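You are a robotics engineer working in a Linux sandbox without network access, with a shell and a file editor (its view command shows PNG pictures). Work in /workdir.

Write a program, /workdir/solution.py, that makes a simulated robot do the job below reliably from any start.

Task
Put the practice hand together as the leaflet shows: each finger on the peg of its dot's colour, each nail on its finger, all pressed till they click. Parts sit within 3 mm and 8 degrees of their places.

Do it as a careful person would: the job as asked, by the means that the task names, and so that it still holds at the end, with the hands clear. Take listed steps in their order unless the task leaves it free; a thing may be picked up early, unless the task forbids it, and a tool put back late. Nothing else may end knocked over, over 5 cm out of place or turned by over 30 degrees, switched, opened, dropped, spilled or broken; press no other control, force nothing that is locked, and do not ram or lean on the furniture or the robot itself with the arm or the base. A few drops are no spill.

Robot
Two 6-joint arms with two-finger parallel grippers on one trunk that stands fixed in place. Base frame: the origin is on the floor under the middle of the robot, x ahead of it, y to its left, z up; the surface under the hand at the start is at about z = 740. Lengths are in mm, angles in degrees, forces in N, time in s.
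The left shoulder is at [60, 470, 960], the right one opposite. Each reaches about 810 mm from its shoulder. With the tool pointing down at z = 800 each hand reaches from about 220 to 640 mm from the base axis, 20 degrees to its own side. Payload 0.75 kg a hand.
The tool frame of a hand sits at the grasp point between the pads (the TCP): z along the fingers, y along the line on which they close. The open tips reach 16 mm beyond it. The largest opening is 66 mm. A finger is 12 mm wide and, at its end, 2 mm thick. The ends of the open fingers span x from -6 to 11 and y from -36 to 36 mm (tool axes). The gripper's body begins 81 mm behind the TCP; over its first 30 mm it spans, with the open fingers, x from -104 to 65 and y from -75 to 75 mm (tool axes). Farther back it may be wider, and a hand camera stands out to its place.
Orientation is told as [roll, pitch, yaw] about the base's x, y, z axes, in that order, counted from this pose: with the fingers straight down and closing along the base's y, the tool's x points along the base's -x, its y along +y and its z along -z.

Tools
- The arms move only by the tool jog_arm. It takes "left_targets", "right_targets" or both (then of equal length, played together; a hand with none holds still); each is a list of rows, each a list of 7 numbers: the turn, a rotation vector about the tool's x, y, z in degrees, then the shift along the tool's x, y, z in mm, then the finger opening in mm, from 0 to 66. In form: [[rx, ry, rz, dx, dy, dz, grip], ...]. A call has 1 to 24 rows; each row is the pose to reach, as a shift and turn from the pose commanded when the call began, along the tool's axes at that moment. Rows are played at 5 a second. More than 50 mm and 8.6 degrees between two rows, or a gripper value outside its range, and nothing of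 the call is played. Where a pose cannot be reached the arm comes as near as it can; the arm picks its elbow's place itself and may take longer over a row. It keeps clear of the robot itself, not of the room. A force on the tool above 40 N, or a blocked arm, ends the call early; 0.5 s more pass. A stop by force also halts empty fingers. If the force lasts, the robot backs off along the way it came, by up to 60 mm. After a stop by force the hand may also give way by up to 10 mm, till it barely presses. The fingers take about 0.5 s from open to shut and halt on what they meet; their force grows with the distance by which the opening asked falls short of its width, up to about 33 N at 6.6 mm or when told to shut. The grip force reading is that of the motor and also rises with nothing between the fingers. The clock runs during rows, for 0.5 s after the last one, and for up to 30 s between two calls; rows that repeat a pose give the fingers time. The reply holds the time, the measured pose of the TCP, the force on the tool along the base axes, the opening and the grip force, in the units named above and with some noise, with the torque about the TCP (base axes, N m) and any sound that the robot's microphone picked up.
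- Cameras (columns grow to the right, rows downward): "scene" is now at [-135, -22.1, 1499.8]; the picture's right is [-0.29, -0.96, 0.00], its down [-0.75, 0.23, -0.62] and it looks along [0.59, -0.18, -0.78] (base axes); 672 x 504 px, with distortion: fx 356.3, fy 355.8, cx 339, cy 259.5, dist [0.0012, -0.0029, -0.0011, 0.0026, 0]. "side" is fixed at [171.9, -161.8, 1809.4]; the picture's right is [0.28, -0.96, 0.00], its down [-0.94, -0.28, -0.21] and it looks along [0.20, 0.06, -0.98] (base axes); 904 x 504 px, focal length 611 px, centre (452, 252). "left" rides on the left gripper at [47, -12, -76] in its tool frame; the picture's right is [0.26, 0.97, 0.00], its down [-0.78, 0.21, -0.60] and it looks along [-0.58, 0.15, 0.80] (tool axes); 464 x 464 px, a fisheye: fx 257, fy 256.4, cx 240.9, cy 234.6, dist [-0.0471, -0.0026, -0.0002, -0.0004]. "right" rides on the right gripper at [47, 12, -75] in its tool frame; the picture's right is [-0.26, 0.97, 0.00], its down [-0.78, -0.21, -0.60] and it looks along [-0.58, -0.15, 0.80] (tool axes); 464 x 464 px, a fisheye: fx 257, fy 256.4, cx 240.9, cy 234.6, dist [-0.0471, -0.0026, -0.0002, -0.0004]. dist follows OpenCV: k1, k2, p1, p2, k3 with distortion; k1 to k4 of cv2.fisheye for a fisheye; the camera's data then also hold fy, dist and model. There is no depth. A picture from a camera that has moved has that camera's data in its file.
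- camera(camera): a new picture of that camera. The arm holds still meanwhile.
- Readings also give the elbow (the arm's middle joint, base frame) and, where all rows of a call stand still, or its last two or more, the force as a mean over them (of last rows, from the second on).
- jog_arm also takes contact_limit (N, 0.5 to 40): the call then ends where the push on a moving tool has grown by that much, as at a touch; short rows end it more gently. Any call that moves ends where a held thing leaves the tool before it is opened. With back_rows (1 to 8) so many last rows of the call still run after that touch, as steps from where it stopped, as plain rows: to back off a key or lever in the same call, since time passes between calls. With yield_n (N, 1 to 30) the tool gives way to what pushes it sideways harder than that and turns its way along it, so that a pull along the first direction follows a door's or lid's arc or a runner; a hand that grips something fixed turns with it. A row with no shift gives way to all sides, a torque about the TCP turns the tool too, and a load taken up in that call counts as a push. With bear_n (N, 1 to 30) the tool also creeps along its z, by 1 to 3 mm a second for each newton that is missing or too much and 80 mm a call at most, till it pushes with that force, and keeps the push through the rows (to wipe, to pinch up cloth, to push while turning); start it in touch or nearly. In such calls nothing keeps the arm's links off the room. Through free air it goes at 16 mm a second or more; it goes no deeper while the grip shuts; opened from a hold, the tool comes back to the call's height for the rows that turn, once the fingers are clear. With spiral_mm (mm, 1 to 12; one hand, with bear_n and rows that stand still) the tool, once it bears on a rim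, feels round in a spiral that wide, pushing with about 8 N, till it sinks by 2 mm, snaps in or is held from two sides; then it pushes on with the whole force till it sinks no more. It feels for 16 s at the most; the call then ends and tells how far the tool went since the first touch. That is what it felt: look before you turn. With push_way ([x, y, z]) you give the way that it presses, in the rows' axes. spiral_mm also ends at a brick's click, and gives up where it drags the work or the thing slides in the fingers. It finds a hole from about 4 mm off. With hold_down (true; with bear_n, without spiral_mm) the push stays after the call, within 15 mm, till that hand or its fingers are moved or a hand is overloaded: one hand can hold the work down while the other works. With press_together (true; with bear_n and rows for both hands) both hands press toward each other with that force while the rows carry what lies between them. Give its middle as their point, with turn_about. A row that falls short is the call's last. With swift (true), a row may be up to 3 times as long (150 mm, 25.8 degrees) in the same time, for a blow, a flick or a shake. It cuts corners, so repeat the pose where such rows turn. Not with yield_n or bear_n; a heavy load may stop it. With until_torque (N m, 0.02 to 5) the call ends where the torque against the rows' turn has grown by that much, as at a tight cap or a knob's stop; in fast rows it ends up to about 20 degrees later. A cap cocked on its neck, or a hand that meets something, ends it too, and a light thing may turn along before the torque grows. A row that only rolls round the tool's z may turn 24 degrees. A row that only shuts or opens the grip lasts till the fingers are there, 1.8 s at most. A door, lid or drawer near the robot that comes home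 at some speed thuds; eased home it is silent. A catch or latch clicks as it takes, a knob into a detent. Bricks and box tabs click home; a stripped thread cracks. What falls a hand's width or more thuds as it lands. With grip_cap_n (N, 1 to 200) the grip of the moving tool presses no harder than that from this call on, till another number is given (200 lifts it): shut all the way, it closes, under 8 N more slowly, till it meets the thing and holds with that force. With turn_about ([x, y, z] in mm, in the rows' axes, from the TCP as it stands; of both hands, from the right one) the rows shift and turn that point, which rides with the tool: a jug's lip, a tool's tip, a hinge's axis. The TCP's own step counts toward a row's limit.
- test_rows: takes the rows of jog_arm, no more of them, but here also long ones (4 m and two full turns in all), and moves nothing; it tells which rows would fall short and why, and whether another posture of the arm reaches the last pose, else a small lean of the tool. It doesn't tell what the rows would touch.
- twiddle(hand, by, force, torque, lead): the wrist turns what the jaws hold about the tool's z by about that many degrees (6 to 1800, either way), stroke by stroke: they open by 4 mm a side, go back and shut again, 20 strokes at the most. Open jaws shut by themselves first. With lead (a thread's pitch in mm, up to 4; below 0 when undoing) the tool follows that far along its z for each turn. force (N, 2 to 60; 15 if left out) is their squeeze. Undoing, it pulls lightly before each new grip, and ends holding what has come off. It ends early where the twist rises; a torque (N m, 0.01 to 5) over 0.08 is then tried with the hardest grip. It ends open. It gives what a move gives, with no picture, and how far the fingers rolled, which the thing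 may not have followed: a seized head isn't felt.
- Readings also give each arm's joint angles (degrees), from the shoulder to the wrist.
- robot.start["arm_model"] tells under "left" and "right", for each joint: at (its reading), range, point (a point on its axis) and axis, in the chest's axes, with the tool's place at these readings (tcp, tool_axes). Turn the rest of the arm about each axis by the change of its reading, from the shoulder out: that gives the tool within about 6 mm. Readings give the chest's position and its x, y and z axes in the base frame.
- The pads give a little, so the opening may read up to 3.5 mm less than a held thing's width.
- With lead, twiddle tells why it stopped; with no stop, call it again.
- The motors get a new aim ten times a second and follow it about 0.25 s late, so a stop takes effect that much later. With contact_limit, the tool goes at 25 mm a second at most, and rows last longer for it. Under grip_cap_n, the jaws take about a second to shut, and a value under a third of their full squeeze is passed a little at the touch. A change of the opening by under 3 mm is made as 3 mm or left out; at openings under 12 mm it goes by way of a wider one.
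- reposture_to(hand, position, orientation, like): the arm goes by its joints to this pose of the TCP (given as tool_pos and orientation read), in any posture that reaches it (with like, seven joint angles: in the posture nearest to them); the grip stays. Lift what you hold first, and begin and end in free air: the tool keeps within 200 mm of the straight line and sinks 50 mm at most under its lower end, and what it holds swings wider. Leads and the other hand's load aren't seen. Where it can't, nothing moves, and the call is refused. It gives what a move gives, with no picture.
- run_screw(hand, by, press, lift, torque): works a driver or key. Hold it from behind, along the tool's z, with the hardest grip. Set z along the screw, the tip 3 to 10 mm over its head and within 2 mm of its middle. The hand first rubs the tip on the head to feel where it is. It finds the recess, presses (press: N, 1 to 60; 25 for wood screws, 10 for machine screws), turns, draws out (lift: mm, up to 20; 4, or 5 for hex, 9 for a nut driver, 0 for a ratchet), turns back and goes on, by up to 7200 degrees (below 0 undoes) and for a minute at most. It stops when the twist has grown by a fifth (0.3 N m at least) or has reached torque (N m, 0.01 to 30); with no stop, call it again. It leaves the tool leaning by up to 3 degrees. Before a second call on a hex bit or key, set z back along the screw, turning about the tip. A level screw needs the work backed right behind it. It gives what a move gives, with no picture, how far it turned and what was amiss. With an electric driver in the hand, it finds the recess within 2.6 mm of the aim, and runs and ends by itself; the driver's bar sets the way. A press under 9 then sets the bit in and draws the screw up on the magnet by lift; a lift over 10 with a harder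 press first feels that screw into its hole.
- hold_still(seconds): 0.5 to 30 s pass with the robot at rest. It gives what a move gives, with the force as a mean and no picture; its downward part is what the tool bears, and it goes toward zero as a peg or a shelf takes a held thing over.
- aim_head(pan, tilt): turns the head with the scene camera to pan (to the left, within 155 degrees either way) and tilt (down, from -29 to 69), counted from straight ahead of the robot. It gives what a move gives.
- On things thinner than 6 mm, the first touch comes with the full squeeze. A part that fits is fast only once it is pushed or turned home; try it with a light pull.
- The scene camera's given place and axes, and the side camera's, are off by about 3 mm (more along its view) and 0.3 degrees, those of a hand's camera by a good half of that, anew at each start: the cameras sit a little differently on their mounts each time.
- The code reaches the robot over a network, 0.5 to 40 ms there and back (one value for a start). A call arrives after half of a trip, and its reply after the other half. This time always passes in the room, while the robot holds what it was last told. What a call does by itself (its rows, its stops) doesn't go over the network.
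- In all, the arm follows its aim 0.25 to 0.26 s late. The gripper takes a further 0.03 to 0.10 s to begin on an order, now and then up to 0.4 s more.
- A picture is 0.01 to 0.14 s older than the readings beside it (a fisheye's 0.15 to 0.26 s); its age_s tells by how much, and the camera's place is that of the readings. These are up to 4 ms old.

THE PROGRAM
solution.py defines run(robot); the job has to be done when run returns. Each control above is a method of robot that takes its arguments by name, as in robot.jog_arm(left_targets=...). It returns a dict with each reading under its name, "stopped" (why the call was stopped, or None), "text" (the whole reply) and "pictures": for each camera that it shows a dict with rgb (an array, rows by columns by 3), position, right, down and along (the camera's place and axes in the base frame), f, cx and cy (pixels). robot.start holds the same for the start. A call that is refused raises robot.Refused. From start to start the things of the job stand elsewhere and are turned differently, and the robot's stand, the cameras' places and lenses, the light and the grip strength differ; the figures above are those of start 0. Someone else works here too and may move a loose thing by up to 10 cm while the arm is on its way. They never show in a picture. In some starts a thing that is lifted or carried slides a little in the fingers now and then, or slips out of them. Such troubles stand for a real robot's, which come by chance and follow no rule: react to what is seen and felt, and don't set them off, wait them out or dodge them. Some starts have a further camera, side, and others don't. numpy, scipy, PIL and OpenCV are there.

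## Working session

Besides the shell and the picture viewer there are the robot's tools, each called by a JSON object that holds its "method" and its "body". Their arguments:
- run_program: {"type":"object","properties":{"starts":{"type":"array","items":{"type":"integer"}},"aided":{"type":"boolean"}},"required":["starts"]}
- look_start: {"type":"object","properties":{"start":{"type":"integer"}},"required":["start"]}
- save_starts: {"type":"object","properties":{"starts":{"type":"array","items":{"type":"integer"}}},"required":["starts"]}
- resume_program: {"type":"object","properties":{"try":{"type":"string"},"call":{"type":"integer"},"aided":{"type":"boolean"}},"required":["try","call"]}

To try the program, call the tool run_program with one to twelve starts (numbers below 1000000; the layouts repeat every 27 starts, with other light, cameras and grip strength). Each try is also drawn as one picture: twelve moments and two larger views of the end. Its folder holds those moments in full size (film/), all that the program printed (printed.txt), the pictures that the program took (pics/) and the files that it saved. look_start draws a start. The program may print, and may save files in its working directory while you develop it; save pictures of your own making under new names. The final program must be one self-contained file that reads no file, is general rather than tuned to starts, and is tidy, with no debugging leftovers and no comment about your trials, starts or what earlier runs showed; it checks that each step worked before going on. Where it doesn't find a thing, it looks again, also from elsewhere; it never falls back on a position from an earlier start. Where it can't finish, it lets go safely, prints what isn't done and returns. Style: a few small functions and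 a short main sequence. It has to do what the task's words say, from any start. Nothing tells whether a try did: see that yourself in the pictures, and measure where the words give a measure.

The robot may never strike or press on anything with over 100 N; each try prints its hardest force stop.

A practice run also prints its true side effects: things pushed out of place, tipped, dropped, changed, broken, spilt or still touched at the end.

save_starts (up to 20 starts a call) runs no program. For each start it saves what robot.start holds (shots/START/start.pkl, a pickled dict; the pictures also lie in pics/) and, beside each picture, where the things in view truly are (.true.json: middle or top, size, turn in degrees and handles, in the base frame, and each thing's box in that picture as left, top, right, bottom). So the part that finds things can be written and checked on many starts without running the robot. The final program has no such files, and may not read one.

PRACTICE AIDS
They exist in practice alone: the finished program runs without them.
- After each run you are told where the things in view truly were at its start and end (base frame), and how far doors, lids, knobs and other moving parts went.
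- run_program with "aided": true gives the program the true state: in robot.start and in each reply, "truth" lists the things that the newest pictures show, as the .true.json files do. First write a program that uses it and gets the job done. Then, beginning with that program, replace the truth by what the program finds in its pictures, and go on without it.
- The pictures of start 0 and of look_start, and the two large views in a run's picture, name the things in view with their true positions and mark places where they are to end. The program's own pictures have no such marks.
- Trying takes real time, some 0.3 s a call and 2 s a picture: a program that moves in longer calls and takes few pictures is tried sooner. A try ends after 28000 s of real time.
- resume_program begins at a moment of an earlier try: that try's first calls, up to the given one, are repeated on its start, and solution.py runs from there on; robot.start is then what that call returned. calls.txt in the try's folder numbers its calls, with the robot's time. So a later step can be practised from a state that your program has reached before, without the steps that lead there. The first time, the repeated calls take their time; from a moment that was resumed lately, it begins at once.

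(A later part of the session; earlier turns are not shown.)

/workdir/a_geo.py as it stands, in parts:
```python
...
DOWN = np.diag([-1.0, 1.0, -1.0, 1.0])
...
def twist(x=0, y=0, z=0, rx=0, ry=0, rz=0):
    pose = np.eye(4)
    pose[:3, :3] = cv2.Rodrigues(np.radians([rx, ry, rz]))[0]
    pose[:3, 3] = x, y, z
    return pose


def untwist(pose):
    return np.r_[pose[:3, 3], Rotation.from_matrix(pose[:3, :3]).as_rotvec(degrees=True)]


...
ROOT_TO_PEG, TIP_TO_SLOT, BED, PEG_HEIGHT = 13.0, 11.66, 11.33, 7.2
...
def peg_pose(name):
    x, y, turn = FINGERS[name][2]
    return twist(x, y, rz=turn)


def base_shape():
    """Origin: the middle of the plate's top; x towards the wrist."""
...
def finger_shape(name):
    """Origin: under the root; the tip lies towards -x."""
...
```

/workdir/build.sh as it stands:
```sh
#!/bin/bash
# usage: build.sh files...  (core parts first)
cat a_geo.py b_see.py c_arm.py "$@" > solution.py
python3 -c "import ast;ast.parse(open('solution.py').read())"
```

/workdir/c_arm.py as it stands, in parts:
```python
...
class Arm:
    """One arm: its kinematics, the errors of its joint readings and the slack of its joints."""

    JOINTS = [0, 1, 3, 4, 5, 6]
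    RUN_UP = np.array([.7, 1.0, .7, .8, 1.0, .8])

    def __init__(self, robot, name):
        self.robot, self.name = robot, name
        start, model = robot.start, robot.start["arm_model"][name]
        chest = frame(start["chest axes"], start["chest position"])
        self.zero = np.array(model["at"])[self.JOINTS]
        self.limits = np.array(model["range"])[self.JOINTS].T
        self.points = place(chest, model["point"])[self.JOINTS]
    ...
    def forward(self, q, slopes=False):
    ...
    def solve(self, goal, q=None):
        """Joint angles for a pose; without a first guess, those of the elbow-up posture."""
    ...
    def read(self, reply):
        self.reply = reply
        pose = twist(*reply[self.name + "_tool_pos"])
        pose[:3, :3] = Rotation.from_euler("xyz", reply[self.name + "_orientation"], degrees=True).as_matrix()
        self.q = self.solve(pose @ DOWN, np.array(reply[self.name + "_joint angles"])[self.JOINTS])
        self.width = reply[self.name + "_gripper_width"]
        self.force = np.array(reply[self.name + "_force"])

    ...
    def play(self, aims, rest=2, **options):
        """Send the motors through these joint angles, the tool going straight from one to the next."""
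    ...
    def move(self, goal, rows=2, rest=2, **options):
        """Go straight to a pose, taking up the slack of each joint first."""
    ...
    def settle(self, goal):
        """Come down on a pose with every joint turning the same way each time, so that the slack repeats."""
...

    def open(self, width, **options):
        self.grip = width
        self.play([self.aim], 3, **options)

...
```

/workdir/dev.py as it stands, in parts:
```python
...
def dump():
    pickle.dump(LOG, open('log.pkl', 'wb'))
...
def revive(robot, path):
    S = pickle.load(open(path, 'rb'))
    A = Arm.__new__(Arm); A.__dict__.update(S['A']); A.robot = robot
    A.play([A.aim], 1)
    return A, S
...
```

{"method": "resume_program", "body": {"try": "runs/011_start0", "call": 34, "aided": true}}

```text
start 0: the program ran to its end; ended at 71 s after 11 calls; force stops 1, the hardest at 40 N; side effects: trainer index is still touched; picture: runs/013_start0/film.png
truly, at the start (base frame, mm): practice thumb middle [382.0, 206.0, 748.0], turned -125.0 degrees; red false nail middle [409.0, -522.0, 768.0], turned -54.0 degrees; practice index finger middle [270.0, 56.0, 748.0], turned -163.0 degrees; pink false nail middle [454.0, -412.0, 768.0], turned -92.0 degrees; practice middle finger middle [381.0, 16.0, 748.0], turned -10.0 degrees; white false nail middle [423.0, -486.0, 768.0], turned -108.0 degrees; practice ring finger middle [505.0, 28.0, 748.0], turned 61.0 degrees; purple false nail middle [393.0, -559.0, 768.0], turned -124.0 degrees; practice little finger middle [536.0, 139.0, 748.0], turned 41.0 degrees; teal false nail middle [439.0, -448.0, 768.0], turned -140.0 degrees; practice hand base middle [470.0, -200.0, 766.0], turned -90.0 degrees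; practice hand leaflet middle [727.0, -102.0, 873.0], turned -89.0 degrees
truly, at the end (base frame, mm): practice thumb middle [382.0, 206.0, 748.0], turned -125.0 degrees; red false nail middle [409.0, -522.0, 768.0], turned -54.0 degrees; practice index finger middle [420.0, -164.0, 762.0], turned -90.0 degrees; pink false nail middle [454.0, -412.0, 768.0], turned -92.0 degrees; practice middle finger middle [381.0, 16.0, 748.0], turned -10.0 degrees; white false nail middle [423.0, -486.0, 768.0], turned -108.0 degrees; practice ring finger middle [505.0, 28.0, 748.0], turned 61.0 degrees; purple false nail middle [393.0, -559.0, 768.0], turned -124.0 degrees; practice little finger middle [536.0, 139.0, 748.0], turned 41.0 degrees; teal false nail middle [439.0, -448.0, 768.0], turned -140.0 degrees; practice hand base middle [471.0, -200.0, 766.0], turned -90.0 degrees; practice hand leaflet middle [727.0, -102.0, 873.0], turned -89.0 degrees; nail holder middle [429.0, -488.0, 755.0], turned -112.0 degrees
dq [ 0.19  0.16  0.8  -0.47 -0.29  0.44] tau [0.24 0.93 0.93 0.1  0.24 0.  ] F [1.73, 0.75, 1.52] rel [ 0.01 -0.04  9.24 -0.14  0.48  0.05] []
dq [-0.06  0.51  0.47 -0.6  -0.29  0.29] tau [-0.11  0.75  0.65 -0.01  0.12  0.01] F [0.72, 0.88, 1.36] rel [-0.02  0.14  5.17 -0.03  0.27  0.14] []
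lever [-0.    0.48  0.25  0.01  0.01 -0.  ]
dq [-0.09  1.04  0.68 -0.46 -0.09  0.28] tau [-0.11  3.97  2.62 -0.09  0.32  0.05] F [1.79, 1.61, 7.79] rel [ 0.02  0.16  4.69 -0.03  0.17  0.24] []
dq [-0.09  1.58  0.88 -0.4   0.2   0.36] tau [0.12 8.46 5.12 0.01 0.5  0.  ] F [2.55, 1.74, 16.86] rel [0.23 0.38 4.21 0.08 0.08 0.34] []
dq [-0.09  2.12  1.16 -0.37  0.25  0.35] tau [-0.13  9.67  4.95  0.13  0.25 -0.  ] F [-0.52, -0.08, 19.78] rel [0.23 0.38 4.11 0.08 0.08 0.34] []
dq [-0.08  2.66  1.47 -0.34  0.29  0.36] tau [-0.09 13.3   8.26  0.02  1.05 -0.03] F [3.97, 3.51, 25.97] rel [0.32 0.42 4.01 0.08 0.08 0.34] []
dq [-0.1   3.2   1.76 -0.3   0.34  0.34] tau [ 0.02 14.61  8.84  0.26  1.2   0.01] F [3.48, 2.72, 28.36] rel [0.2  0.48 3.91 0.08 0.08 0.34] []
dq [-0.13  3.78  1.85 -0.19  0.83  0.25] tau [-0.19 17.52 11.42  0.1   1.87  0.01] F [6.44, 5.66, 33.28] rel [ 0.38  0.89  3.34  0.29 -0.11  0.35] ['heard: snap']
dq [-0.14  4.35  2.11 -0.16  0.88  0.24] tau [-0.05 18.05 11.36  0.31  1.85  0.05] F [5.36, 4.29, 34.35] rel [ 0.29  0.85  3.34  0.29 -0.11  0.35] []
dq [0. 0. 0. 0. 0. 0.] tau [ 0.13 20.34 12.89  0.46  2.08  0.04] F [6.62, 4.88, 38.74] rel [ 0.4   0.72  3.52  0.38 -0.01  0.25] ['stopped in row 4 (right hand): the force on the tool passed its limit at 40 N (the readings are from after the stop); the commanded pose is now the measured one']
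0 [59.09  0.04]
1 [259.78  -0.08]
2 [396.84  -2.59]
3 [36.5   0.32]
4 [86.34  0.47]
5 [-14.03   0.09]
```

```bash
cd /workdir; python3 - <<'E'
s=open('c_arm.py').read()
s=s.replace('''    def open(self, width''','''    def bearing(self, force):
        """The turn of each motor's aim that adds a force along the base axes."""
        return self.forward(self.q, True)[1][:3].T @ force / self.STIFFNESS

    def open(self, width''')
s=s.replace('''    RUN_UP =''','''    STIFFNESS = np.array([260, 260, 315, 85, 85, 85]) * 1000 * np.radians(1) ** 2
    RUN_UP =''')
open('c_arm.py','w').write(s)
E
cat > x2.py <<'E'
BASE = base_shape()
def run(robot):
  try:
    A, S = revive(robot, '/workdir/runs/011_start0/state.pkl'); base, hold = S['base'], S['hold']
    n = 'index'; shape = finger_shape(n); seat = peg_pose(n) @ twist(ROOT_TO_PEG)
    rel = lambda: untwist(inv(base @ seat) @ A.pose @ hold)
    for d in [(0, 0, 0), (0, 1, 0), (0, -1, 0), (0, 2, 0), (0, -2, 0), (0, 3, 0), (0, -3, 0), (1, 0, 0), (-1, 0, 0), (2, 0, 0), (-2, 0, 0), (3, 0, 0), (-3, 0, 0), (0, 0, 3), (0, 0, -3), (0, 0, 6)]:
        G = base @ peg_pose(n) @ twist(d[0], d[1], 9, rz=d[2]) @ twist(ROOT_TO_PEG) @ inv(hold)
        for k in range(3):
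            A.settle(G)
            e = untwist(inv(G) @ A.pose)
            if norm(e[:2]) < .4: break
        r0 = rel(); a0 = A.aim
        dq = A.solve(twist(z=-4.5) @ A.forward(A.q), A.q) - A.q
        A.play([a0 + dq * .5, a0 + dq, a0 + dq + A.bearing((0, 0, -6))], 2); r1 = rel()
        A.play([a0 + dq + A.bearing((0, 0, -12))], 2); r2 = rel()
        print(d, k, 'hover', r0[[0, 1, 2, 5]], '6N', r1[[0, 1, 2, 5]], '12N', r2[[0, 1, 2, 5]], [l for l in A.reply['text'].split('\n') if 'heard' in l or 'stopped' in l])
        G = twist(z=12) @ A.pose; A.move(G); print('        up', untwist(inv(G) @ A.pose), A.aim - A.q)
  finally:
    dump()
E
./build.sh dev.py x2.py
```

```text
(no output)
```

{"method": "resume_program", "body": {"try": "runs/011_start0", "call": 34, "aided": true}}

```text
start 0: the program ran to its end; ended at 221 s after 94 calls; force stops 0; side effects: trainer index is still touched; picture: runs/014_start0/film.png
truly, at the start (base frame, mm): practice thumb middle [382.0, 206.0, 748.0], turned -125.0 degrees; red false nail middle [409.0, -522.0, 768.0], turned -54.0 degrees; practice index finger middle [270.0, 56.0, 748.0], turned -163.0 degrees; pink false nail middle [454.0, -412.0, 768.0], turned -92.0 degrees; practice middle finger middle [381.0, 16.0, 748.0], turned -10.0 degrees; white false nail middle [423.0, -486.0, 768.0], turned -108.0 degrees; practice ring finger middle [505.0, 28.0, 748.0], turned 61.0 degrees; purple false nail middle [393.0, -559.0, 768.0], turned -124.0 degrees; practice little finger middle [536.0, 139.0, 748.0], turned 41.0 degrees; teal false nail middle [439.0, -448.0, 768.0], turned -140.0 degrees; practice hand base middle [470.0, -200.0, 766.0], turned -90.0 degrees; practice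 hand leaflet middle [727.0, -102.0, 873.0], turned -89.0 degrees
truly, at the end (base frame, mm): practice thumb middle [382.0, 206.0, 748.0], turned -125.0 degrees; red false nail middle [409.0, -522.0, 768.0], turned -54.0 degrees; practice index finger middle [418.0, -166.0, 775.0], turned -85.0 degrees; pink false nail middle [454.0, -412.0, 768.0], turned -92.0 degrees; practice middle finger middle [381.0, 16.0, 748.0], turned -10.0 degrees; white false nail middle [423.0, -486.0, 768.0], turned -108.0 degrees; practice ring finger middle [505.0, 28.0, 748.0], turned 61.0 degrees; purple false nail middle [393.0, -559.0, 768.0], turned -124.0 degrees; practice little finger middle [536.0, 139.0, 748.0], turned 41.0 degrees; teal false nail middle [439.0, -448.0, 768.0], turned -140.0 degrees; practice hand base middle [473.0, -202.0, 766.0], turned -90.0 degrees; practice hand leaflet middle [727.0, -102.0, 873.0], turned -89.0 degrees; nail holder middle [429.0, -488.0, 755.0], turned -112.0 degrees
0) 2 hover [ 1.33  4.02 11.14  0.27] 6N [ 1.35  4.19 10.95  0.28] 12N [ 1.4   4.18 10.83  0.08] []
        up [ 2.   -2.27  6.24  0.62  0.37 -0.01] [ 0.07 -1.17 -0.5  -0.35  0.47  0.17]
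(0, -2, 0) 2 hover [-1.22 -1.93 10.87  0.24] 6N [-1.62 -0.27  9.33 -0.63] 12N [-1.9   0.3   8.53 -0.63] []
        up [ 2.25 -1.3   5.91  0.75  0.77  0.19] [ 0.1  -1.33 -0.04 -0.34 -0.26  0.05]
(0, 3, 0) 2 hover [ 1.35  2.88 10.71 -0.14] 6N [ 1.73  3.39 10.64 -0.33] 12N [ 1.69  3.44 10.52 -0.32] []
        up [ 2.12 -3.18  7.11  0.73  0.46  0.1 ] [ 0.19 -1.32 -0.3  -0.3   0.18  0.26]
(0, -3, 0) 2 hover [ 1.47 -3.5  10.53 -0.26] 6N [ 1.53 -2.55 10.34 -0.52] 12N [ 1.52 -2.59 10.22 -0.52] []
        up [ 2.48  1.21  3.73 -0.12  0.13 -0.32] [-0.01 -1.1  -0.2  -0.26  0.47  0.11]
(1, 0, 0) 2 hover [ 1.09 -0.4   9.34 -0.05] 6N [ 2.93  0.36  3.63 -0.14] 12N [ 3.04  0.47  3.21 -0.05] []
        up [-1.2   1.13  3.24  0.1   0.21 -0.02] [-0.09 -1.54  0.11 -0.53  0.31  0.14]
(-1, 0, 0) 2 hover [ 0.17 -0.18  9.67  0.05] 6N [ 0.19  0.64  8.54 -0.04] 12N [-0.78  0.75  7.74 -0.04] []
        up [ 1.03 -1.46  1.49  0.71  0.37 -0.02] [-0.19 -1.2   0.04 -0.2  -0.43 -0.23]
(2, 0, 0) 1 hover [ 2.02  0.2   8.35 -0.05] 6N [ 2.96  0.13  2.81 -0.15] 12N [ 3.    0.17  2.59 -0.15] []
        up [ 0.03 -0.27  3.46  0.71  0.27 -0.02] [-0.25 -1.53  0.13 -0.14 -0.05 -0.31]
(-2, 0, 0) 2 hover [-2.53 -0.03  9.42 -0.25] 6N [-2.54  0.16  9.   -0.55] 12N [-3.46  0.57  7.08 -0.55] []
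        up [-0.88  0.39  1.51  0.47  0.2  -0.42] [-0.11 -1.33 -0.02 -0.26 -0.02  0.24]
(3, 0, 0) 2 hover [3.59 0.37 9.9  0.15] 6N [ 2.98  0.13  5.6  -0.05] 12N [ 3.32  0.08  2.1  -0.06] []
        up [-1.    0.29  0.04  0.09 -0.09  0.07] [-0.14 -1.24  0.22 -0.38  0.15  0.09]
(-3, 0, 0) 2 hover [-3.1  -0.06  8.41 -0.16] 6N [-3.12  0.4   7.82 -0.56] 12N [-3.91  0.49  6.4  -0.26] []
        up [-0.78  0.43  1.64 -0.04 -0.08 -0.42] [-0.02 -1.38 -0.24 -0.38  0.72  0.3 ]
(0, 0, 3) 2 hover [-0.99  0.42  8.57  2.73] 6N [-1.77  0.66  6.46  2.84] 12N [-1.71  0.83  6.36  2.84] []
        up [-0.47  0.21  0.2   0.36  0.2  -0.53] [-0.08 -1.32  0.15 -0.38 -0.14  0.23]
(0, 0, -3) 2 hover [ 0.1  -1.64  9.54 -2.76] 6N [-0.08 -0.77  6.4  -2.76] 12N [-0.11 -0.7   6.2  -2.86] []
        up [-0.76 -0.88  0.97  0.71  0.38 -0.03] [-0.   -1.35  0.13 -0.41 -0.4   0.1 ]
(0, 0, 6) 1 hover [0.13 1.04 9.21 5.84] 6N [-0.43  1.8   6.5   5.93] 12N [-0.38  1.84  6.28  5.93] []
        up [ 0.81 -0.95  3.52  0.62  0.48 -0.02] [-0.01 -1.42 -0.23 -0.43  0.02 -0.01]
```

```bash
cd /workdir; d=$(ls -d runs/* | tail -1); cat $d/printed.txt | cut -c1-260
```

```text
(0, 0, 0) 1 hover [ 0.5   0.1   6.85 -0.05] 6N [ 0.48  0.54  4.64 -0.05] 12N [0.45 0.7  4.44 0.06] []
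        up [ 0.05 -0.7   2.15  0.71  0.27  0.08] [-0.   -1.42 -0.06 -0.16  0.03 -0.29]
(0, 1, 0) 2 hover [ 0.73  0.06  8.36 -0.46] 6N [ 0.68  0.5   4.93 -0.46] 12N [ 0.6   0.56  4.52 -0.46] []
        up [ 0.07 -0.16  0.86  0.49  0.29 -0.33] [ 0.03 -1.35  0.03 -0.18 -0.02  0.01]
(0, -1, 0) 2 hover [ 1.35 -1.84 11.14 -0.16] 6N [1.23 0.12 4.65 0.04] 12N [1.2  0.22 4.45 0.04] []
        up [ 1.23 -0.78  3.6   0.3   0.4  -0.22] [ 0.18 -1.27 -0.1  -0.36  0.22  0.26]
(0, 2, 0) 2 hover [ 1.33  4.02 11.14  0.27] 6N [ 1.35  4.19 10.95  0.28] 12N [ 1.4   4.18 10.83  0.08] []
        up [ 2.   -2.27  6.24  0.62  0.37 -0.01] [ 0.07 -1.17 -0.5  -0.35  0.47  0.17]
(0, -2, 0) 2 hover [-1.22 -1.93 10.87  0.24] 6N [-1.62 -0.27  9.33 -0.63] 12N [-1.9   0.3   8.53 -0.63] []
        up [ 2.25 -1.3   5.91  0.75  0.77  0.19] [ 0.1  -1.33 -0.04 -0.34 -0.26  0.05]
(0, 3, 0) 2 hover [ 1.35  2.88 10.71 -0.14] 6N [ 1.73  3.39 10.64 -0.33] 12N [ 1.69  3.44 10.52 -0.32] []
        up [ 2.12 -3.18  7.11  0.73  0.46  0.1 ] [ 0.19 -1.32 -0.3  -0.3   0.18  0.26]
(0, -3, 0) 2 hover [ 1.47 -3.5  10.53 -0.26] 6N [ 1.53 -2.55 10.34 -0.52] 12N [ 1.52 -2.59 10.22 -0.52] []
        up [ 2.48  1.21  3.73 -0.12  0.13 -0.32] [-0.01 -1.1  -0.2  -0.26  0.47  0.11]
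(1, 0, 0) 2 hover [ 1.09 -0.4   9.34 -0.05] 6N [ 2.93  0.36  3.63 -0.14] 12N [ 3.04  0.47  3.21 -0.05] []
        up [-1.2   1.13  3.24  0.1   0.21 -0.02] [-0.09 -1.54  0.11 -0.53  0.31  0.14]
(-1, 0, 0) 2 hover [ 0.17 -0.18  9.67  0.05] 6N [ 0.19  0.64  8.54 -0.04] 12N [-0.78  0.75  7.74 -0.04] []
        up [ 1.03 -1.46  1.49  0.71  0.37 -0.02] [-0.19 -1.2   0.04 -0.2  -0.43 -0.23]
(2, 0, 0) 1 hover [ 2.02  0.2   8.35 -0.05] 6N [ 2.96  0.13  2.81 -0.15] 12N [ 3.    0.17  2.59 -0.15] []
        up [ 0.03 -0.27  3.46  0.71  0.27 -0.02] [-0.25 -1.53  0.13 -0.14 -0.05 -0.31]
(-2, 0, 0) 2 hover [-2.53 -0.03  9.42 -0.25] 6N [-2.54  0.16  9.   -0.55] 12N [-3.46  0.57  7.08 -0.55] []
        up [-0.88  0.39  1.51  0.47  0.2  -0.42] [-0.11 -1.33 -0.02 -0.26 -0.02  0.24]
(3, 0, 0) 2 hover [3.59 0.37 9.9  0.15] 6N [ 2.98  0.13  5.6  -0.05] 12N [ 3.32  0.08  2.1  -0.06] []
        up [-1.    0.29  0.04  0.09 -0.09  0.07] [-0.14 -1.24  0.22 -0.38  0.15  0.09]
(-3, 0, 0) 2 hover [-3.1  -0.06  8.41 -0.16] 6N [-3.12  0.4   7.82 -0.56] 12N [-3.91  0.49  6.4  -0.26] []
        up [-0.78  0.43  1.64 -0.04 -0.08 -0.42] [-0.02 -1.38 -0.24 -0.38  0.72  0.3 ]
(0, 0, 3) 2 hover [-0.99  0.42  8.57  2.73] 6N [-1.77  0.66  6.46  2.84] 12N [-1.71  0.83  6.36  2.84] []
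        up [-0.47  0.21  0.2   0.36  0.2  -0.53] [-0.08 -1.32  0.15 -0.38 -0.14  0.23]
(0, 0, -3) 2 hover [ 0.1  -1.64  9.54 -2.76] 6N [-0.08 -0.77  6.4  -2.76] 12N [-0.11 -0.7   6.2  -2.86] []
        up [-0.76 -0.88  0.97  0.71  0.38 -0.03] [-0.   -1.35  0.13 -0.41 -0.4   0.1 ]
(0, 0, 6) 1 hover [0.13 1.04 9.21 5.84] 6N [-0.43  1.8   6.5   5.93] 12N [-0.38  1.84  6.28  5.93] []
        up [ 0.81 -0.95  3.52  0.62  0.48 -0.02] [-0.01 -1.42 -0.23 -0.43  0.02 -0.01]
```

```bash
cd /workdir; cat > x3.py <<'E'
def run(robot):
    A = Arm(robot, 'right'); rng = np.random.default_rng(1)
    def raw(aims, rest=2, **o):
        origin = A.forward(A.aim); P = [A.forward(a) for a in aims]; P += P[-1:] * rest
        A.read(robot.jog_arm(right_targets=[[*np.roll(untwist(inv(origin) @ p), 3).tolist(), 66.] for p in P], **o)); A.aim = aims[-1]
    way = np.array([1, 1, 1, 1, -1, 1.])
    for P in [(440, -170, 830)]:
        G = twist(*P) @ DOWN; A.move(G); q0 = A.solve(G); J = A.forward(q0, True)[1][:3]
        for name, prof in [('step1', [1, 1, 0]), ('step2', [2, 2, 0]), ('ramp2', [2, 2, 1, 0]), ('ramp3', [3, 3, 2, 1, 0]), ('ease', [2, 2, 1, .4, .1, 0]), ('slow', [1.5, 1.5, 1, .8, .6, .4, .2, 0]), ('med', [2, 2, 1.5, 1, .5, 0])]:
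            D = []
            for k in range(8):
                q = q0 + rng.normal(size=6) * .15
                raw([q - way * (p + (p >= prof[0]) * 2 * A.slack) * (1 if p else 0) for p in prof]); D.append(A.aim - A.q)
            D = np.array(D); print(name, 'mean', D.mean(0), 'sd', D.std(0), 'mm', (D @ J.T).std(0))
            print('     j2', D[:, 1], 'j4', D[:, 2], 'j1', D[:, 0])
E
./build.sh dev.py x3.py
```

```text
(no output)
```

{"method": "run_program", "body": {"starts": [0,5], "aided": true}}

```text
start 0: the program crashed; ended at 15 s after 10 calls; force stops 0; side effects: none; picture: runs/015_start0/film.png
truly, at the start (base frame, mm): practice thumb middle [382.0, 206.0, 748.0], turned -125.0 degrees; red false nail middle [409.0, -522.0, 768.0], turned -54.0 degrees; practice index finger middle [270.0, 56.0, 748.0], turned -163.0 degrees; pink false nail middle [454.0, -412.0, 768.0], turned -92.0 degrees; practice middle finger middle [381.0, 16.0, 748.0], turned -10.0 degrees; white false nail middle [423.0, -486.0, 768.0], turned -108.0 degrees; practice ring finger middle [505.0, 28.0, 748.0], turned 61.0 degrees; purple false nail middle [393.0, -559.0, 768.0], turned -124.0 degrees; practice little finger middle [536.0, 139.0, 748.0], turned 41.0 degrees; teal false nail middle [439.0, -448.0, 768.0], turned -140.0 degrees; practice hand base middle [470.0, -200.0, 766.0], turned -90.0 degrees; practice hand leaflet middle [727.0, -102.0, 873.0], turned -89.0 degrees
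truly, at the end (base frame, mm): practice thumb middle [382.0, 206.0, 748.0], turned -125.0 degrees; red false nail middle [409.0, -522.0, 768.0], turned -54.0 degrees; practice index finger middle [270.0, 56.0, 748.0], turned -163.0 degrees; pink false nail middle [454.0, -412.0, 768.0], turned -92.0 degrees; practice middle finger middle [381.0, 16.0, 748.0], turned -10.0 degrees; white false nail middle [423.0, -486.0, 768.0], turned -108.0 degrees; practice ring finger middle [505.0, 28.0, 748.0], turned 61.0 degrees; purple false nail middle [393.0, -559.0, 768.0], turned -124.0 degrees; practice little finger middle [536.0, 139.0, 748.0], turned 41.0 degrees; teal false nail middle [439.0, -448.0, 768.0], turned -140.0 degrees; practice hand base middle [470.0, -200.0, 766.0], turned -90.0 degrees; practice hand leaflet middle [727.0, -102.0, 873.0], turned -89.0 degrees; nail holder middle [429.0, -488.0, 755.0], turned -112.0 degrees
step1 mean [ 0.07  0.46  0.46 -0.27 -0.26  0.29] sd [0.19 0.2  0.42 0.13 0.35 0.19] mm [1.59 0.89 1.09]
     j2 [0.43 0.65 0.55 0.74 0.29 0.41 0.05 0.52] j4 [ 0.29  0.08  0.53 -0.06  0.34  0.43  1.4   0.69] j1 [-0.06  0.32 -0.14 -0.13 -0.01  0.14  0.4   0.07]
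Traceback (most recent call last):
  File "solution.py", line 512, in run
    raw([q - way * (p + (p >= prof[0]) * 2 * A.slack) * (1 if p else 0) for p in prof]); D.append(A.aim - A.q)
    ~~~^^^^^^^^^^^^^^^^^^^^^^^^^^^^^^^^^^^^^^^^^^^^^^^^^^^^^^^^^^^^^^^^^^^^^^^^^^^^^^^^
  File "solution.py", line 504, in raw
    A.read(robot.jog_arm(right_targets=[[*np.roll(untwist(inv(origin) @ p), 3).tolist(), 66.] for p in P], **o)); A.aim = aims[-1]
           ~~~~~~~~~~~~~^^^^^^^^^^^^^^^^^^^^^^^^^^^^^^^^^^^^^^^^^^^^^^^^^^^^^^^^^^^^^^^^^^^^^^^^^^^^^^^^^^^^^^^
Refused: row 3 steps farther than a row can; nothing moved

start 5: the program crashed; ended at 15 s after 10 calls; force stops 0; side effects: none; picture: runs/015_start5/film.png
truly, at the start (base frame, mm): practice thumb middle [621.0, -66.0, 748.0], turned -143.0 degrees; red false nail middle [474.0, -668.0, 768.0], turned -23.0 degrees; practice index finger middle [337.0, 158.0, 748.0], turned 89.0 degrees; pink false nail middle [454.0, -551.0, 768.0], turned -61.0 degrees; practice middle finger middle [516.0, -98.0, 748.0], turned 58.0 degrees; white false nail middle [466.0, -630.0, 768.0], turned -77.0 degrees; practice ring finger middle [378.0, 27.0, 748.0], turned -77.0 degrees; purple false nail middle [479.0, -708.0, 768.0], turned -93.0 degrees; practice little finger middle [295.0, -124.0, 748.0], turned 64.0 degrees; teal false nail middle [461.0, -589.0, 768.0], turned -109.0 degrees; practice hand base middle [470.0, -300.0, 766.0], turned -90.0 degrees; practice hand leaflet middle [798.0, -380.0, 873.0], turned -86.0 degrees; nail holder middle [472.0, -629.0, 755.0], turned -81.0 degrees
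truly, at the end (base frame, mm): practice thumb middle [621.0, -66.0, 748.0], turned -143.0 degrees; red false nail middle [474.0, -668.0, 768.0], turned -23.0 degrees; practice index finger middle [337.0, 158.0, 748.0], turned 89.0 degrees; pink false nail middle [454.0, -551.0, 768.0], turned -61.0 degrees; practice middle finger middle [516.0, -98.0, 748.0], turned 58.0 degrees; white false nail middle [466.0, -630.0, 768.0], turned -77.0 degrees; practice ring finger middle [378.0, 27.0, 748.0], turned -77.0 degrees; purple false nail middle [479.0, -708.0, 768.0], turned -93.0 degrees; practice little finger middle [295.0, -124.0, 748.0], turned 64.0 degrees; teal false nail middle [461.0, -589.0, 768.0], turned -109.0 degrees; practice hand base middle [470.0, -300.0, 766.0], turned -90.0 degrees; practice hand leaflet middle [798.0, -380.0, 873.0], turned -86.0 degrees
step1 mean [-0.04  0.39  0.42  0.49 -0.15 -0.03] sd [0.1  0.1  0.19 0.1  0.13 0.21] mm [0.65 0.67 0.43]
     j2 [0.53 0.44 0.36 0.44 0.28 0.5  0.38 0.2 ] j4 [0.1  0.54 0.52 0.34 0.6  0.17 0.39 0.67] j1 [-0.17 -0.19 -0.14  0.03  0.02  0.03  0.1  -0.02]
Traceback (most recent call last):
  File "solution.py", line 512, in run
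    raw([q - way * (p + (p >= prof[0]) * 2 * A.slack) * (1 if p else 0) for p in prof]); D.append(A.aim - A.q)
    ~~~^^^^^^^^^^^^^^^^^^^^^^^^^^^^^^^^^^^^^^^^^^^^^^^^^^^^^^^^^^^^^^^^^^^^^^^^^^^^^^^^
  File "solution.py", line 504, in raw
    A.read(robot.jog_arm(right_targets=[[*np.roll(untwist(inv(origin) @ p), 3).tolist(), 66.] for p in P], **o)); A.aim = aims[-1]
           ~~~~~~~~~~~~~^^^^^^^^^^^^^^^^^^^^^^^^^^^^^^^^^^^^^^^^^^^^^^^^^^^^^^^^^^^^^^^^^^^^^^^^^^^^^^^^^^^^^^^
Refused: row 3 steps farther than a row can; nothing moved
```

```bash
cd /workdir; for d in $(ls -d runs/* | tail -2); do cat $d/printed.txt | cut -c1-260; done
```

```text
step1 mean [ 0.07  0.46  0.46 -0.27 -0.26  0.29] sd [0.19 0.2  0.42 0.13 0.35 0.19] mm [1.59 0.89 1.09]
     j2 [0.43 0.65 0.55 0.74 0.29 0.41 0.05 0.52] j4 [ 0.29  0.08  0.53 -0.06  0.34  0.43  1.4   0.69] j1 [-0.06  0.32 -0.14 -0.13 -0.01  0.14  0.4   0.07]
Traceback (most recent call last):
  File "solution.py", line 512, in run
    raw([q - way * (p + (p >= prof[0]) * 2 * A.slack) * (1 if p else 0) for p in prof]); D.append(A.aim - A.q)
    ~~~^^^^^^^^^^^^^^^^^^^^^^^^^^^^^^^^^^^^^^^^^^^^^^^^^^^^^^^^^^^^^^^^^^^^^^^^^^^^^^^^
  File "solution.py", line 504, in raw
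    A.read(robot.jog_arm(right_targets=[[*np.roll(untwist(inv(origin) @ p), 3).tolist(), 66.] for p in P], **o)); A.aim = aims[-1]
           ~~~~~~~~~~~~~^^^^^^^^^^^^^^^^^^^^^^^^^^^^^^^^^^^^^^^^^^^^^^^^^^^^^^^^^^^^^^^^^^^^^^^^^^^^^^^^^^^^^^^
Refused: row 3 steps farther than a row can; nothing moved
step1 mean [-0.04  0.39  0.42  0.49 -0.15 -0.03] sd [0.1  0.1  0.19 0.1  0.13 0.21] mm [0.65 0.67 0.43]
     j2 [0.53 0.44 0.36 0.44 0.28 0.5  0.38 0.2 ] j4 [0.1  0.54 0.52 0.34 0.6  0.17 0.39 0.67] j1 [-0.17 -0.19 -0.14  0.03  0.02  0.03  0.1  -0.02]
Traceback (most recent call last):
  File "solution.py", line 512, in run
    raw([q - way * (p + (p >= prof[0]) * 2 * A.slack) * (1 if p else 0) for p in prof]); D.append(A.aim - A.q)
    ~~~^^^^^^^^^^^^^^^^^^^^^^^^^^^^^^^^^^^^^^^^^^^^^^^^^^^^^^^^^^^^^^^^^^^^^^^^^^^^^^^^
  File "solution.py", line 504, in raw
    A.read(robot.jog_arm(right_targets=[[*np.roll(untwist(inv(origin) @ p), 3).tolist(), 66.] for p in P], **o)); A.aim = aims[-1]
           ~~~~~~~~~~~~~^^^^^^^^^^^^^^^^^^^^^^^^^^^^^^^^^^^^^^^^^^^^^^^^^^^^^^^^^^^^^^^^^^^^^^^^^^^^^^^^^^^^^^^
Refused: row 3 steps farther than a row can; nothing moved
```

```bash
cd /workdir; cat > x3.py <<'E'
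def run(robot):
    A = Arm(robot, 'right'); rng = np.random.default_rng(1)
    def raw(aims, rest=2, **o):
        origin = A.forward(A.aim); P = [A.forward(a) for a in aims]; P += P[-1:] * rest
        A.read(robot.jog_arm(right_targets=[[*np.roll(untwist(inv(origin) @ p), 3).tolist(), 66.] for p in P], **o)); A.aim = aims[-1]
    way = np.array([1, 1, 1, 1, -1, 1.])
    for P in [(440, -170, 850)]:
        G = twist(*P) @ DOWN; A.move(G); q0 = A.solve(G); J = A.forward(q0, True)[1][:3]
        for name, prof, var in [('step1same', [2, 2, 0], 0), ('ramp3same', [2, 4, 4, 2, 0], 0), ('ramp3', [2, 4, 4, 2, 0], .15), ('ease', [2, 3, 3, 2, 1, .4, .1, 0], .15), ('slowsame', [2, 2.5, 2.5, 1.5, 1, .8, .6, .4, .2, 0], 0), ('slow', [2, 2.5, 2.5, 1.5, 1, .8, .6, .4, .2, 0], .15), ('med', [2, 3, 3, 2.5, 2, 1.5, 1, .5, 0], .15)]:
            D = []; C = []
            for k in range(8):
                q = q0 + rng.normal(size=6) * var
                raw([q - way * p for p in prof], 1); d = A.aim - A.q
                if k < 3: raw([q], 8); C.append(A.aim - A.q - d)
                D.append(d)
            D = np.array(D); print(name, 'mean', D.mean(0), 'sd', D.std(0), 'mm', (D @ J.T).std(0), 'creep', np.abs(C).max(0))
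            print('     j2', D[:, 1], 'j4', D[:, 2], 'j1', D[:, 0])
E
./build.sh dev.py x3.py
```

```text
(no output)
```

{"method": "run_program", "body": {"starts": [0,5], "aided": true}}

```text
start 0: the program ran to its end; ended at 173 s after 78 calls; force stops 0; side effects: none; picture: runs/016_start0/film.png
truly, at the start (base frame, mm): practice thumb middle [382.0, 206.0, 748.0], turned -125.0 degrees; red false nail middle [409.0, -522.0, 768.0], turned -54.0 degrees; practice index finger middle [270.0, 56.0, 748.0], turned -163.0 degrees; pink false nail middle [454.0, -412.0, 768.0], turned -92.0 degrees; practice middle finger middle [381.0, 16.0, 748.0], turned -10.0 degrees; white false nail middle [423.0, -486.0, 768.0], turned -108.0 degrees; practice ring finger middle [505.0, 28.0, 748.0], turned 61.0 degrees; purple false nail middle [393.0, -559.0, 768.0], turned -124.0 degrees; practice little finger middle [536.0, 139.0, 748.0], turned 41.0 degrees; teal false nail middle [439.0, -448.0, 768.0], turned -140.0 degrees; practice hand base middle [470.0, -200.0, 766.0], turned -90.0 degrees; practice hand leaflet middle [727.0, -102.0, 873.0], turned -89.0 degrees
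truly, at the end (base frame, mm): practice thumb middle [382.0, 206.0, 748.0], turned -125.0 degrees; red false nail middle [409.0, -522.0, 768.0], turned -54.0 degrees; practice index finger middle [270.0, 56.0, 748.0], turned -163.0 degrees; pink false nail middle [454.0, -412.0, 768.0], turned -92.0 degrees; practice middle finger middle [381.0, 16.0, 748.0], turned -10.0 degrees; white false nail middle [423.0, -486.0, 768.0], turned -108.0 degrees; practice ring finger middle [505.0, 28.0, 748.0], turned 61.0 degrees; purple false nail middle [393.0, -559.0, 768.0], turned -124.0 degrees; practice little finger middle [536.0, 139.0, 748.0], turned 41.0 degrees; teal false nail middle [439.0, -448.0, 768.0], turned -140.0 degrees; practice hand base middle [470.0, -200.0, 766.0], turned -90.0 degrees; practice hand leaflet middle [727.0, -102.0, 873.0], turned -89.0 degrees; nail holder middle [429.0, -488.0, 755.0], turned -112.0 degrees
step1same mean [-0.1   0.44  0.49 -0.21 -0.26  0.26] sd [0.13 0.14 0.33 0.11 0.25 0.26] mm [1.18 0.43 1.24] creep [0.02 0.08 0.12 0.07 0.07 0.05]
     j2 [0.59 0.57 0.43 0.2  0.56 0.44 0.5  0.22] j4 [-0.2   0.48  0.4   1.05  0.65  0.67  0.36  0.53] j1 [-0.23 -0.35 -0.07  0.09 -0.07 -0.07 -0.1   0.  ]
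ramp3same mean [ 0.16  0.42  0.64 -0.18 -0.38  0.52] sd [0.18 0.21 0.42 0.15 0.38 0.21] mm [0.91 1.62 1.2 ] creep [0.06 0.03 0.22 0.09 0.07 0.1 ]
     j2 [ 0.59  0.66  0.5   0.29  0.52 -0.02  0.28  0.54] j4 [0.26 0.27 0.68 1.07 0.43 1.05 1.26 0.05] j1 [ 0.35  0.29  0.21 -0.13  0.41  0.13 -0.03  0.07]
ramp3 mean [-0.12  0.45  0.36 -0.22 -0.17  0.28] sd [0.27 0.16 0.35 0.1  0.39 0.3 ] mm [1.53 1.8  1.64] creep [0.04 0.05 0.23 0.09 0.19 0.08]
     j2 [0.54 0.43 0.44 0.39 0.43 0.68 0.59 0.11] j4 [ 0.86  0.41  0.46  0.28  0.18  0.33 -0.37  0.77] j1 [ 0.17  0.05 -0.1  -0.07 -0.61 -0.47  0.23 -0.11]
ease mean [ 0.14  0.43  0.28 -0.27  0.01  0.31] sd [0.06 0.18 0.17 0.1  0.11 0.09] mm [0.31 0.78 0.89] creep [0.04 0.06 0.07 0.09 0.09 0.18]
     j2 [0.11 0.55 0.43 0.36 0.41 0.71 0.61 0.29] j4 [ 0.48  0.28  0.22  0.39  0.29 -0.11  0.23  0.44] j1 [0.03 0.18 0.2  0.18 0.16 0.2  0.13 0.05]
slowsame mean [ 0.13  0.42  0.25 -0.23  0.04  0.36] sd [0.1  0.14 0.14 0.13 0.13 0.17] mm [0.47 0.56 0.76] creep [0.1  0.1  0.09 0.09 0.11 0.04]
     j2 [0.37 0.32 0.51 0.44 0.54 0.18 0.39 0.64] j4 [ 0.33  0.34  0.18  0.45  0.13  0.36  0.26 -0.03] j1 [0.17 0.1  0.31 0.06 0.   0.26 0.02 0.11]
slow mean [ 0.15  0.46  0.33 -0.21 -0.08  0.28] sd [0.11 0.11 0.18 0.11 0.12 0.21] mm [0.49 0.74 0.49] creep [0.03 0.08 0.21 0.   0.14 0.03]
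     j2 [0.57 0.42 0.38 0.44 0.34 0.29 0.61 0.59] j4 [-0.01  0.45  0.48  0.41  0.38  0.54  0.18  0.19] j1 [ 0.16  0.36  0.11  0.1   0.06 -0.04  0.16  0.26]
med mean [ 0.16  0.48  0.31 -0.23 -0.03  0.27] sd [0.07 0.14 0.29 0.08 0.15 0.08] mm [0.85 0.87 0.47] creep [0.01 0.11 0.18 0.07 0.16 0.04]
     j2 [0.51 0.38 0.57 0.28 0.43 0.43 0.52 0.76] j4 [ 0.07  0.42  0.17  0.73  0.48  0.56  0.3  -0.25] j1 [ 0.16  0.23  0.18  0.09 -0.    0.21  0.21  0.21]

start 5: the program ran to its end; ended at 173 s after 78 calls; force stops 0; side effects: none; picture: runs/016_start5/film.png
truly, at the start (base frame, mm): practice thumb middle [621.0, -66.0, 748.0], turned -143.0 degrees; red false nail middle [474.0, -668.0, 768.0], turned -23.0 degrees; practice index finger middle [337.0, 158.0, 748.0], turned 89.0 degrees; pink false nail middle [454.0, -551.0, 768.0], turned -61.0 degrees; practice middle finger middle [516.0, -98.0, 748.0], turned 58.0 degrees; white false nail middle [466.0, -630.0, 768.0], turned -77.0 degrees; practice ring finger middle [378.0, 27.0, 748.0], turned -77.0 degrees; purple false nail middle [479.0, -708.0, 768.0], turned -93.0 degrees; practice little finger middle [295.0, -124.0, 748.0], turned 64.0 degrees; teal false nail middle [461.0, -589.0, 768.0], turned -109.0 degrees; practice hand base middle [470.0, -300.0, 766.0], turned -90.0 degrees; practice hand leaflet middle [798.0, -380.0, 873.0], turned -86.0 degrees; nail holder middle [472.0, -629.0, 755.0], turned -81.0 degrees
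truly, at the end (base frame, mm): practice thumb middle [621.0, -66.0, 748.0], turned -143.0 degrees; red false nail middle [474.0, -668.0, 768.0], turned -23.0 degrees; practice index finger middle [337.0, 158.0, 748.0], turned 89.0 degrees; pink false nail middle [454.0, -551.0, 768.0], turned -61.0 degrees; practice middle finger middle [516.0, -98.0, 748.0], turned 58.0 degrees; white false nail middle [466.0, -630.0, 768.0], turned -77.0 degrees; practice ring finger middle [378.0, 27.0, 748.0], turned -77.0 degrees; purple false nail middle [479.0, -708.0, 768.0], turned -93.0 degrees; practice little finger middle [295.0, -124.0, 748.0], turned 64.0 degrees; teal false nail middle [461.0, -589.0, 768.0], turned -109.0 degrees; practice hand base middle [470.0, -300.0, 766.0], turned -90.0 degrees; practice hand leaflet middle [798.0, -380.0, 873.0], turned -86.0 degrees
step1same mean [-0.15  0.25  0.58  0.5  -0.34 -0.14] sd [0.06 0.14 0.26 0.11 0.17 0.09] mm [0.75 0.45 0.22] creep [0.03 0.1  0.12 0.14 0.09 0.08]
     j2 [ 0.45  0.16  0.31  0.36 -0.05  0.33  0.27  0.21] j4 [0.24 0.76 0.37 0.38 1.1  0.49 0.58 0.7 ] j1 [-0.26 -0.14 -0.1  -0.13 -0.15 -0.12 -0.22 -0.07]
ramp3same mean [-0.02  0.36  0.47  0.48 -0.29  0.06] sd [0.11 0.24 0.42 0.13 0.33 0.21] mm [0.7  0.74 0.49] creep [0.05 0.04 0.14 0.07 0.08 0.08]
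     j2 [0.06 0.31 0.08 0.52 0.63 0.61 0.05 0.58] j4 [1.13 0.41 0.93 0.31 0.03 0.03 0.85 0.06] j1 [ 0.07 -0.06 -0.23 -0.13 -0.01  0.01  0.06  0.11]
ramp3 mean [-0.11  0.36  0.52  0.48 -0.37 -0.06] sd [0.08 0.07 0.15 0.15 0.13 0.17] mm [0.36 0.47 0.66] creep [0.05 0.06 0.2  0.07 0.22 0.08]
     j2 [0.24 0.52 0.34 0.34 0.38 0.36 0.41 0.34] j4 [0.44 0.26 0.63 0.53 0.4  0.69 0.45 0.72] j1 [-0.01 -0.03 -0.08 -0.21 -0.23 -0.11 -0.17 -0.04]
ease mean [ 0.1   0.38  0.35  0.46 -0.14 -0.02] sd [0.07 0.1  0.13 0.14 0.14 0.15] mm [0.39 0.25 0.44] creep [0.05 0.09 0.14 0.09 0.08 0.09]
     j2 [0.51 0.32 0.41 0.31 0.2  0.51 0.37 0.39] j4 [0.21 0.28 0.36 0.4  0.63 0.23 0.42 0.26] j1 [ 0.13  0.03  0.2   0.14  0.09  0.14  0.09 -0.04]
slowsame mean [ 0.09  0.35  0.42  0.46 -0.15 -0.  ] sd [0.07 0.08 0.15 0.13 0.16 0.13] mm [0.34 0.37 0.15] creep [0.03 0.08 0.06 0.07 0.06 0.04]
     j2 [0.51 0.34 0.38 0.42 0.22 0.36 0.26 0.31] j4 [0.16 0.49 0.36 0.24 0.64 0.37 0.59 0.47] j1 [ 0.03  0.07  0.11 -0.    0.06  0.25  0.07  0.15]
slow mean [ 0.11  0.42  0.3   0.43 -0.04 -0.06] sd [0.03 0.06 0.12 0.06 0.14 0.07] mm [0.34 0.27 0.36] creep [0.06 0.1  0.1  0.07 0.08 0.09]
     j2 [0.42 0.31 0.45 0.4  0.35 0.52 0.48 0.41] j4 [0.31 0.53 0.21 0.44 0.35 0.15 0.26 0.17] j1 [0.14 0.17 0.11 0.11 0.12 0.06 0.11 0.07]
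med mean [ 0.14  0.38  0.36  0.4  -0.17  0.1 ] sd [0.05 0.09 0.13 0.07 0.13 0.17] mm [0.16 0.36 0.41] creep [0.03 0.11 0.15 0.02 0.15 0.04]
     j2 [0.28 0.45 0.29 0.29 0.43 0.33 0.46 0.52] j4 [0.54 0.33 0.53 0.51 0.31 0.27 0.18 0.25] j1 [0.07 0.19 0.16 0.1  0.2  0.12 0.19 0.08]
```

```bash
cd /workdir; for d in $(ls -d runs/* | tail -2); do cat $d/printed.txt | cut -c1-260; done
```

```text
step1same mean [-0.1   0.44  0.49 -0.21 -0.26  0.26] sd [0.13 0.14 0.33 0.11 0.25 0.26] mm [1.18 0.43 1.24] creep [0.02 0.08 0.12 0.07 0.07 0.05]
     j2 [0.59 0.57 0.43 0.2  0.56 0.44 0.5  0.22] j4 [-0.2   0.48  0.4   1.05  0.65  0.67  0.36  0.53] j1 [-0.23 -0.35 -0.07  0.09 -0.07 -0.07 -0.1   0.  ]
ramp3same mean [ 0.16  0.42  0.64 -0.18 -0.38  0.52] sd [0.18 0.21 0.42 0.15 0.38 0.21] mm [0.91 1.62 1.2 ] creep [0.06 0.03 0.22 0.09 0.07 0.1 ]
     j2 [ 0.59  0.66  0.5   0.29  0.52 -0.02  0.28  0.54] j4 [0.26 0.27 0.68 1.07 0.43 1.05 1.26 0.05] j1 [ 0.35  0.29  0.21 -0.13  0.41  0.13 -0.03  0.07]
ramp3 mean [-0.12  0.45  0.36 -0.22 -0.17  0.28] sd [0.27 0.16 0.35 0.1  0.39 0.3 ] mm [1.53 1.8  1.64] creep [0.04 0.05 0.23 0.09 0.19 0.08]
     j2 [0.54 0.43 0.44 0.39 0.43 0.68 0.59 0.11] j4 [ 0.86  0.41  0.46  0.28  0.18  0.33 -0.37  0.77] j1 [ 0.17  0.05 -0.1  -0.07 -0.61 -0.47  0.23 -0.11]
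ease mean [ 0.14  0.43  0.28 -0.27  0.01  0.31] sd [0.06 0.18 0.17 0.1  0.11 0.09] mm [0.31 0.78 0.89] creep [0.04 0.06 0.07 0.09 0.09 0.18]
     j2 [0.11 0.55 0.43 0.36 0.41 0.71 0.61 0.29] j4 [ 0.48  0.28  0.22  0.39  0.29 -0.11  0.23  0.44] j1 [0.03 0.18 0.2  0.18 0.16 0.2  0.13 0.05]
slowsame mean [ 0.13  0.42  0.25 -0.23  0.04  0.36] sd [0.1  0.14 0.14 0.13 0.13 0.17] mm [0.47 0.56 0.76] creep [0.1  0.1  0.09 0.09 0.11 0.04]
     j2 [0.37 0.32 0.51 0.44 0.54 0.18 0.39 0.64] j4 [ 0.33  0.34  0.18  0.45  0.13  0.36  0.26 -0.03] j1 [0.17 0.1  0.31 0.06 0.   0.26 0.02 0.11]
slow mean [ 0.15  0.46  0.33 -0.21 -0.08  0.28] sd [0.11 0.11 0.18 0.11 0.12 0.21] mm [0.49 0.74 0.49] creep [0.03 0.08 0.21 0.   0.14 0.03]
     j2 [0.57 0.42 0.38 0.44 0.34 0.29 0.61 0.59] j4 [-0.01  0.45  0.48  0.41  0.38  0.54  0.18  0.19] j1 [ 0.16  0.36  0.11  0.1   0.06 -0.04  0.16  0.26]
med mean [ 0.16  0.48  0.31 -0.23 -0.03  0.27] sd [0.07 0.14 0.29 0.08 0.15 0.08] mm [0.85 0.87 0.47] creep [0.01 0.11 0.18 0.07 0.16 0.04]
     j2 [0.51 0.38 0.57 0.28 0.43 0.43 0.52 0.76] j4 [ 0.07  0.42  0.17  0.73  0.48  0.56  0.3  -0.25] j1 [ 0.16  0.23  0.18  0.09 -0.    0.21  0.21  0.21]
step1same mean [-0.15  0.25  0.58  0.5  -0.34 -0.14] sd [0.06 0.14 0.26 0.11 0.17 0.09] mm [0.75 0.45 0.22] creep [0.03 0.1  0.12 0.14 0.09 0.08]
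     j2 [ 0.45  0.16  0.31  0.36 -0.05  0.33  0.27  0.21] j4 [0.24 0.76 0.37 0.38 1.1  0.49 0.58 0.7 ] j1 [-0.26 -0.14 -0.1  -0.13 -0.15 -0.12 -0.22 -0.07]
ramp3same mean [-0.02  0.36  0.47  0.48 -0.29  0.06] sd [0.11 0.24 0.42 0.13 0.33 0.21] mm [0.7  0.74 0.49] creep [0.05 0.04 0.14 0.07 0.08 0.08]
     j2 [0.06 0.31 0.08 0.52 0.63 0.61 0.05 0.58] j4 [1.13 0.41 0.93 0.31 0.03 0.03 0.85 0.06] j1 [ 0.07 -0.06 -0.23 -0.13 -0.01  0.01  0.06  0.11]
ramp3 mean [-0.11  0.36  0.52  0.48 -0.37 -0.06] sd [0.08 0.07 0.15 0.15 0.13 0.17] mm [0.36 0.47 0.66] creep [0.05 0.06 0.2  0.07 0.22 0.08]
     j2 [0.24 0.52 0.34 0.34 0.38 0.36 0.41 0.34] j4 [0.44 0.26 0.63 0.53 0.4  0.69 0.45 0.72] j1 [-0.01 -0.03 -0.08 -0.21 -0.23 -0.11 -0.17 -0.04]
ease mean [ 0.1   0.38  0.35  0.46 -0.14 -0.02] sd [0.07 0.1  0.13 0.14 0.14 0.15] mm [0.39 0.25 0.44] creep [0.05 0.09 0.14 0.09 0.08 0.09]
     j2 [0.51 0.32 0.41 0.31 0.2  0.51 0.37 0.39] j4 [0.21 0.28 0.36 0.4  0.63 0.23 0.42 0.26] j1 [ 0.13  0.03  0.2   0.14  0.09  0.14  0.09 -0.04]
slowsame mean [ 0.09  0.35  0.42  0.46 -0.15 -0.  ] sd [0.07 0.08 0.15 0.13 0.16 0.13] mm [0.34 0.37 0.15] creep [0.03 0.08 0.06 0.07 0.06 0.04]
     j2 [0.51 0.34 0.38 0.42 0.22 0.36 0.26 0.31] j4 [0.16 0.49 0.36 0.24 0.64 0.37 0.59 0.47] j1 [ 0.03  0.07  0.11 -0.    0.06  0.25  0.07  0.15]
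slow mean [ 0.11  0.42  0.3   0.43 -0.04 -0.06] sd [0.03 0.06 0.12 0.06 0.14 0.07] mm [0.34 0.27 0.36] creep [0.06 0.1  0.1  0.07 0.08 0.09]
     j2 [0.42 0.31 0.45 0.4  0.35 0.52 0.48 0.41] j4 [0.31 0.53 0.21 0.44 0.35 0.15 0.26 0.17] j1 [0.14 0.17 0.11 0.11 0.12 0.06 0.11 0.07]
med mean [ 0.14  0.38  0.36  0.4  -0.17  0.1 ] sd [0.05 0.09 0.13 0.07 0.13 0.17] mm [0.16 0.36 0.41] creep [0.03 0.11 0.15 0.02 0.15 0.04]
     j2 [0.28 0.45 0.29 0.29 0.43 0.33 0.46 0.52] j4 [0.54 0.33 0.53 0.51 0.31 0.27 0.18 0.25] j1 [0.07 0.19 0.16 0.1  0.2  0.12 0.19 0.08]
```

```bash
cd /workdir; cat > x3.py <<'E'
def run(robot):
    A = Arm(robot, 'right'); rng = np.random.default_rng(1)
    def raw(aims, rest=2, **o):
        origin = A.forward(A.aim); P = [A.forward(a) for a in aims]; P += P[-1:] * rest
        A.read(robot.jog_arm(right_targets=[[*np.roll(untwist(inv(origin) @ p), 3).tolist(), 66.] for p in P], **o)); A.aim = aims[-1]
    way = np.array([1, 1, 1, 1, -1, 1.])
    G = twist(440, -170, 900) @ DOWN; A.move(G); q0 = A.solve(G); J = A.forward(q0, True)[1][:3]
    for name, step, rows, w in [('tiny', .1, 1, way), ('tinyslow', .2, 4, way), ('small', .3, 3, way), ('vslow', .5, 10, way), ('j2only', .2, 2, np.array([0, 1, 0, 0, -1, 0])), ('rest', 0, 2, way), ('up', .3, 3, -way)]:
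        A.play([q0 - w * 2], 0); raw([q0 - w * k for k in (1.5, 1, .6, .3, 0)], 1); D = []
        for k in range(10):
            a = A.aim
            raw([a + w * step * (i + 1) / rows for i in range(rows)], 1); D.append(A.aim - A.q)
        D = np.array(D); print(name, 'mean', D.mean(0), 'sd', D.std(0), 'mm', (D @ J.T).std(0))
        print('     j2', D[:, 1], 'j4', D[:, 2], '\n     j1', D[:, 0], 'j6', D[:, 4])
E
./build.sh dev.py x3.py
```

```text
(no output)
```

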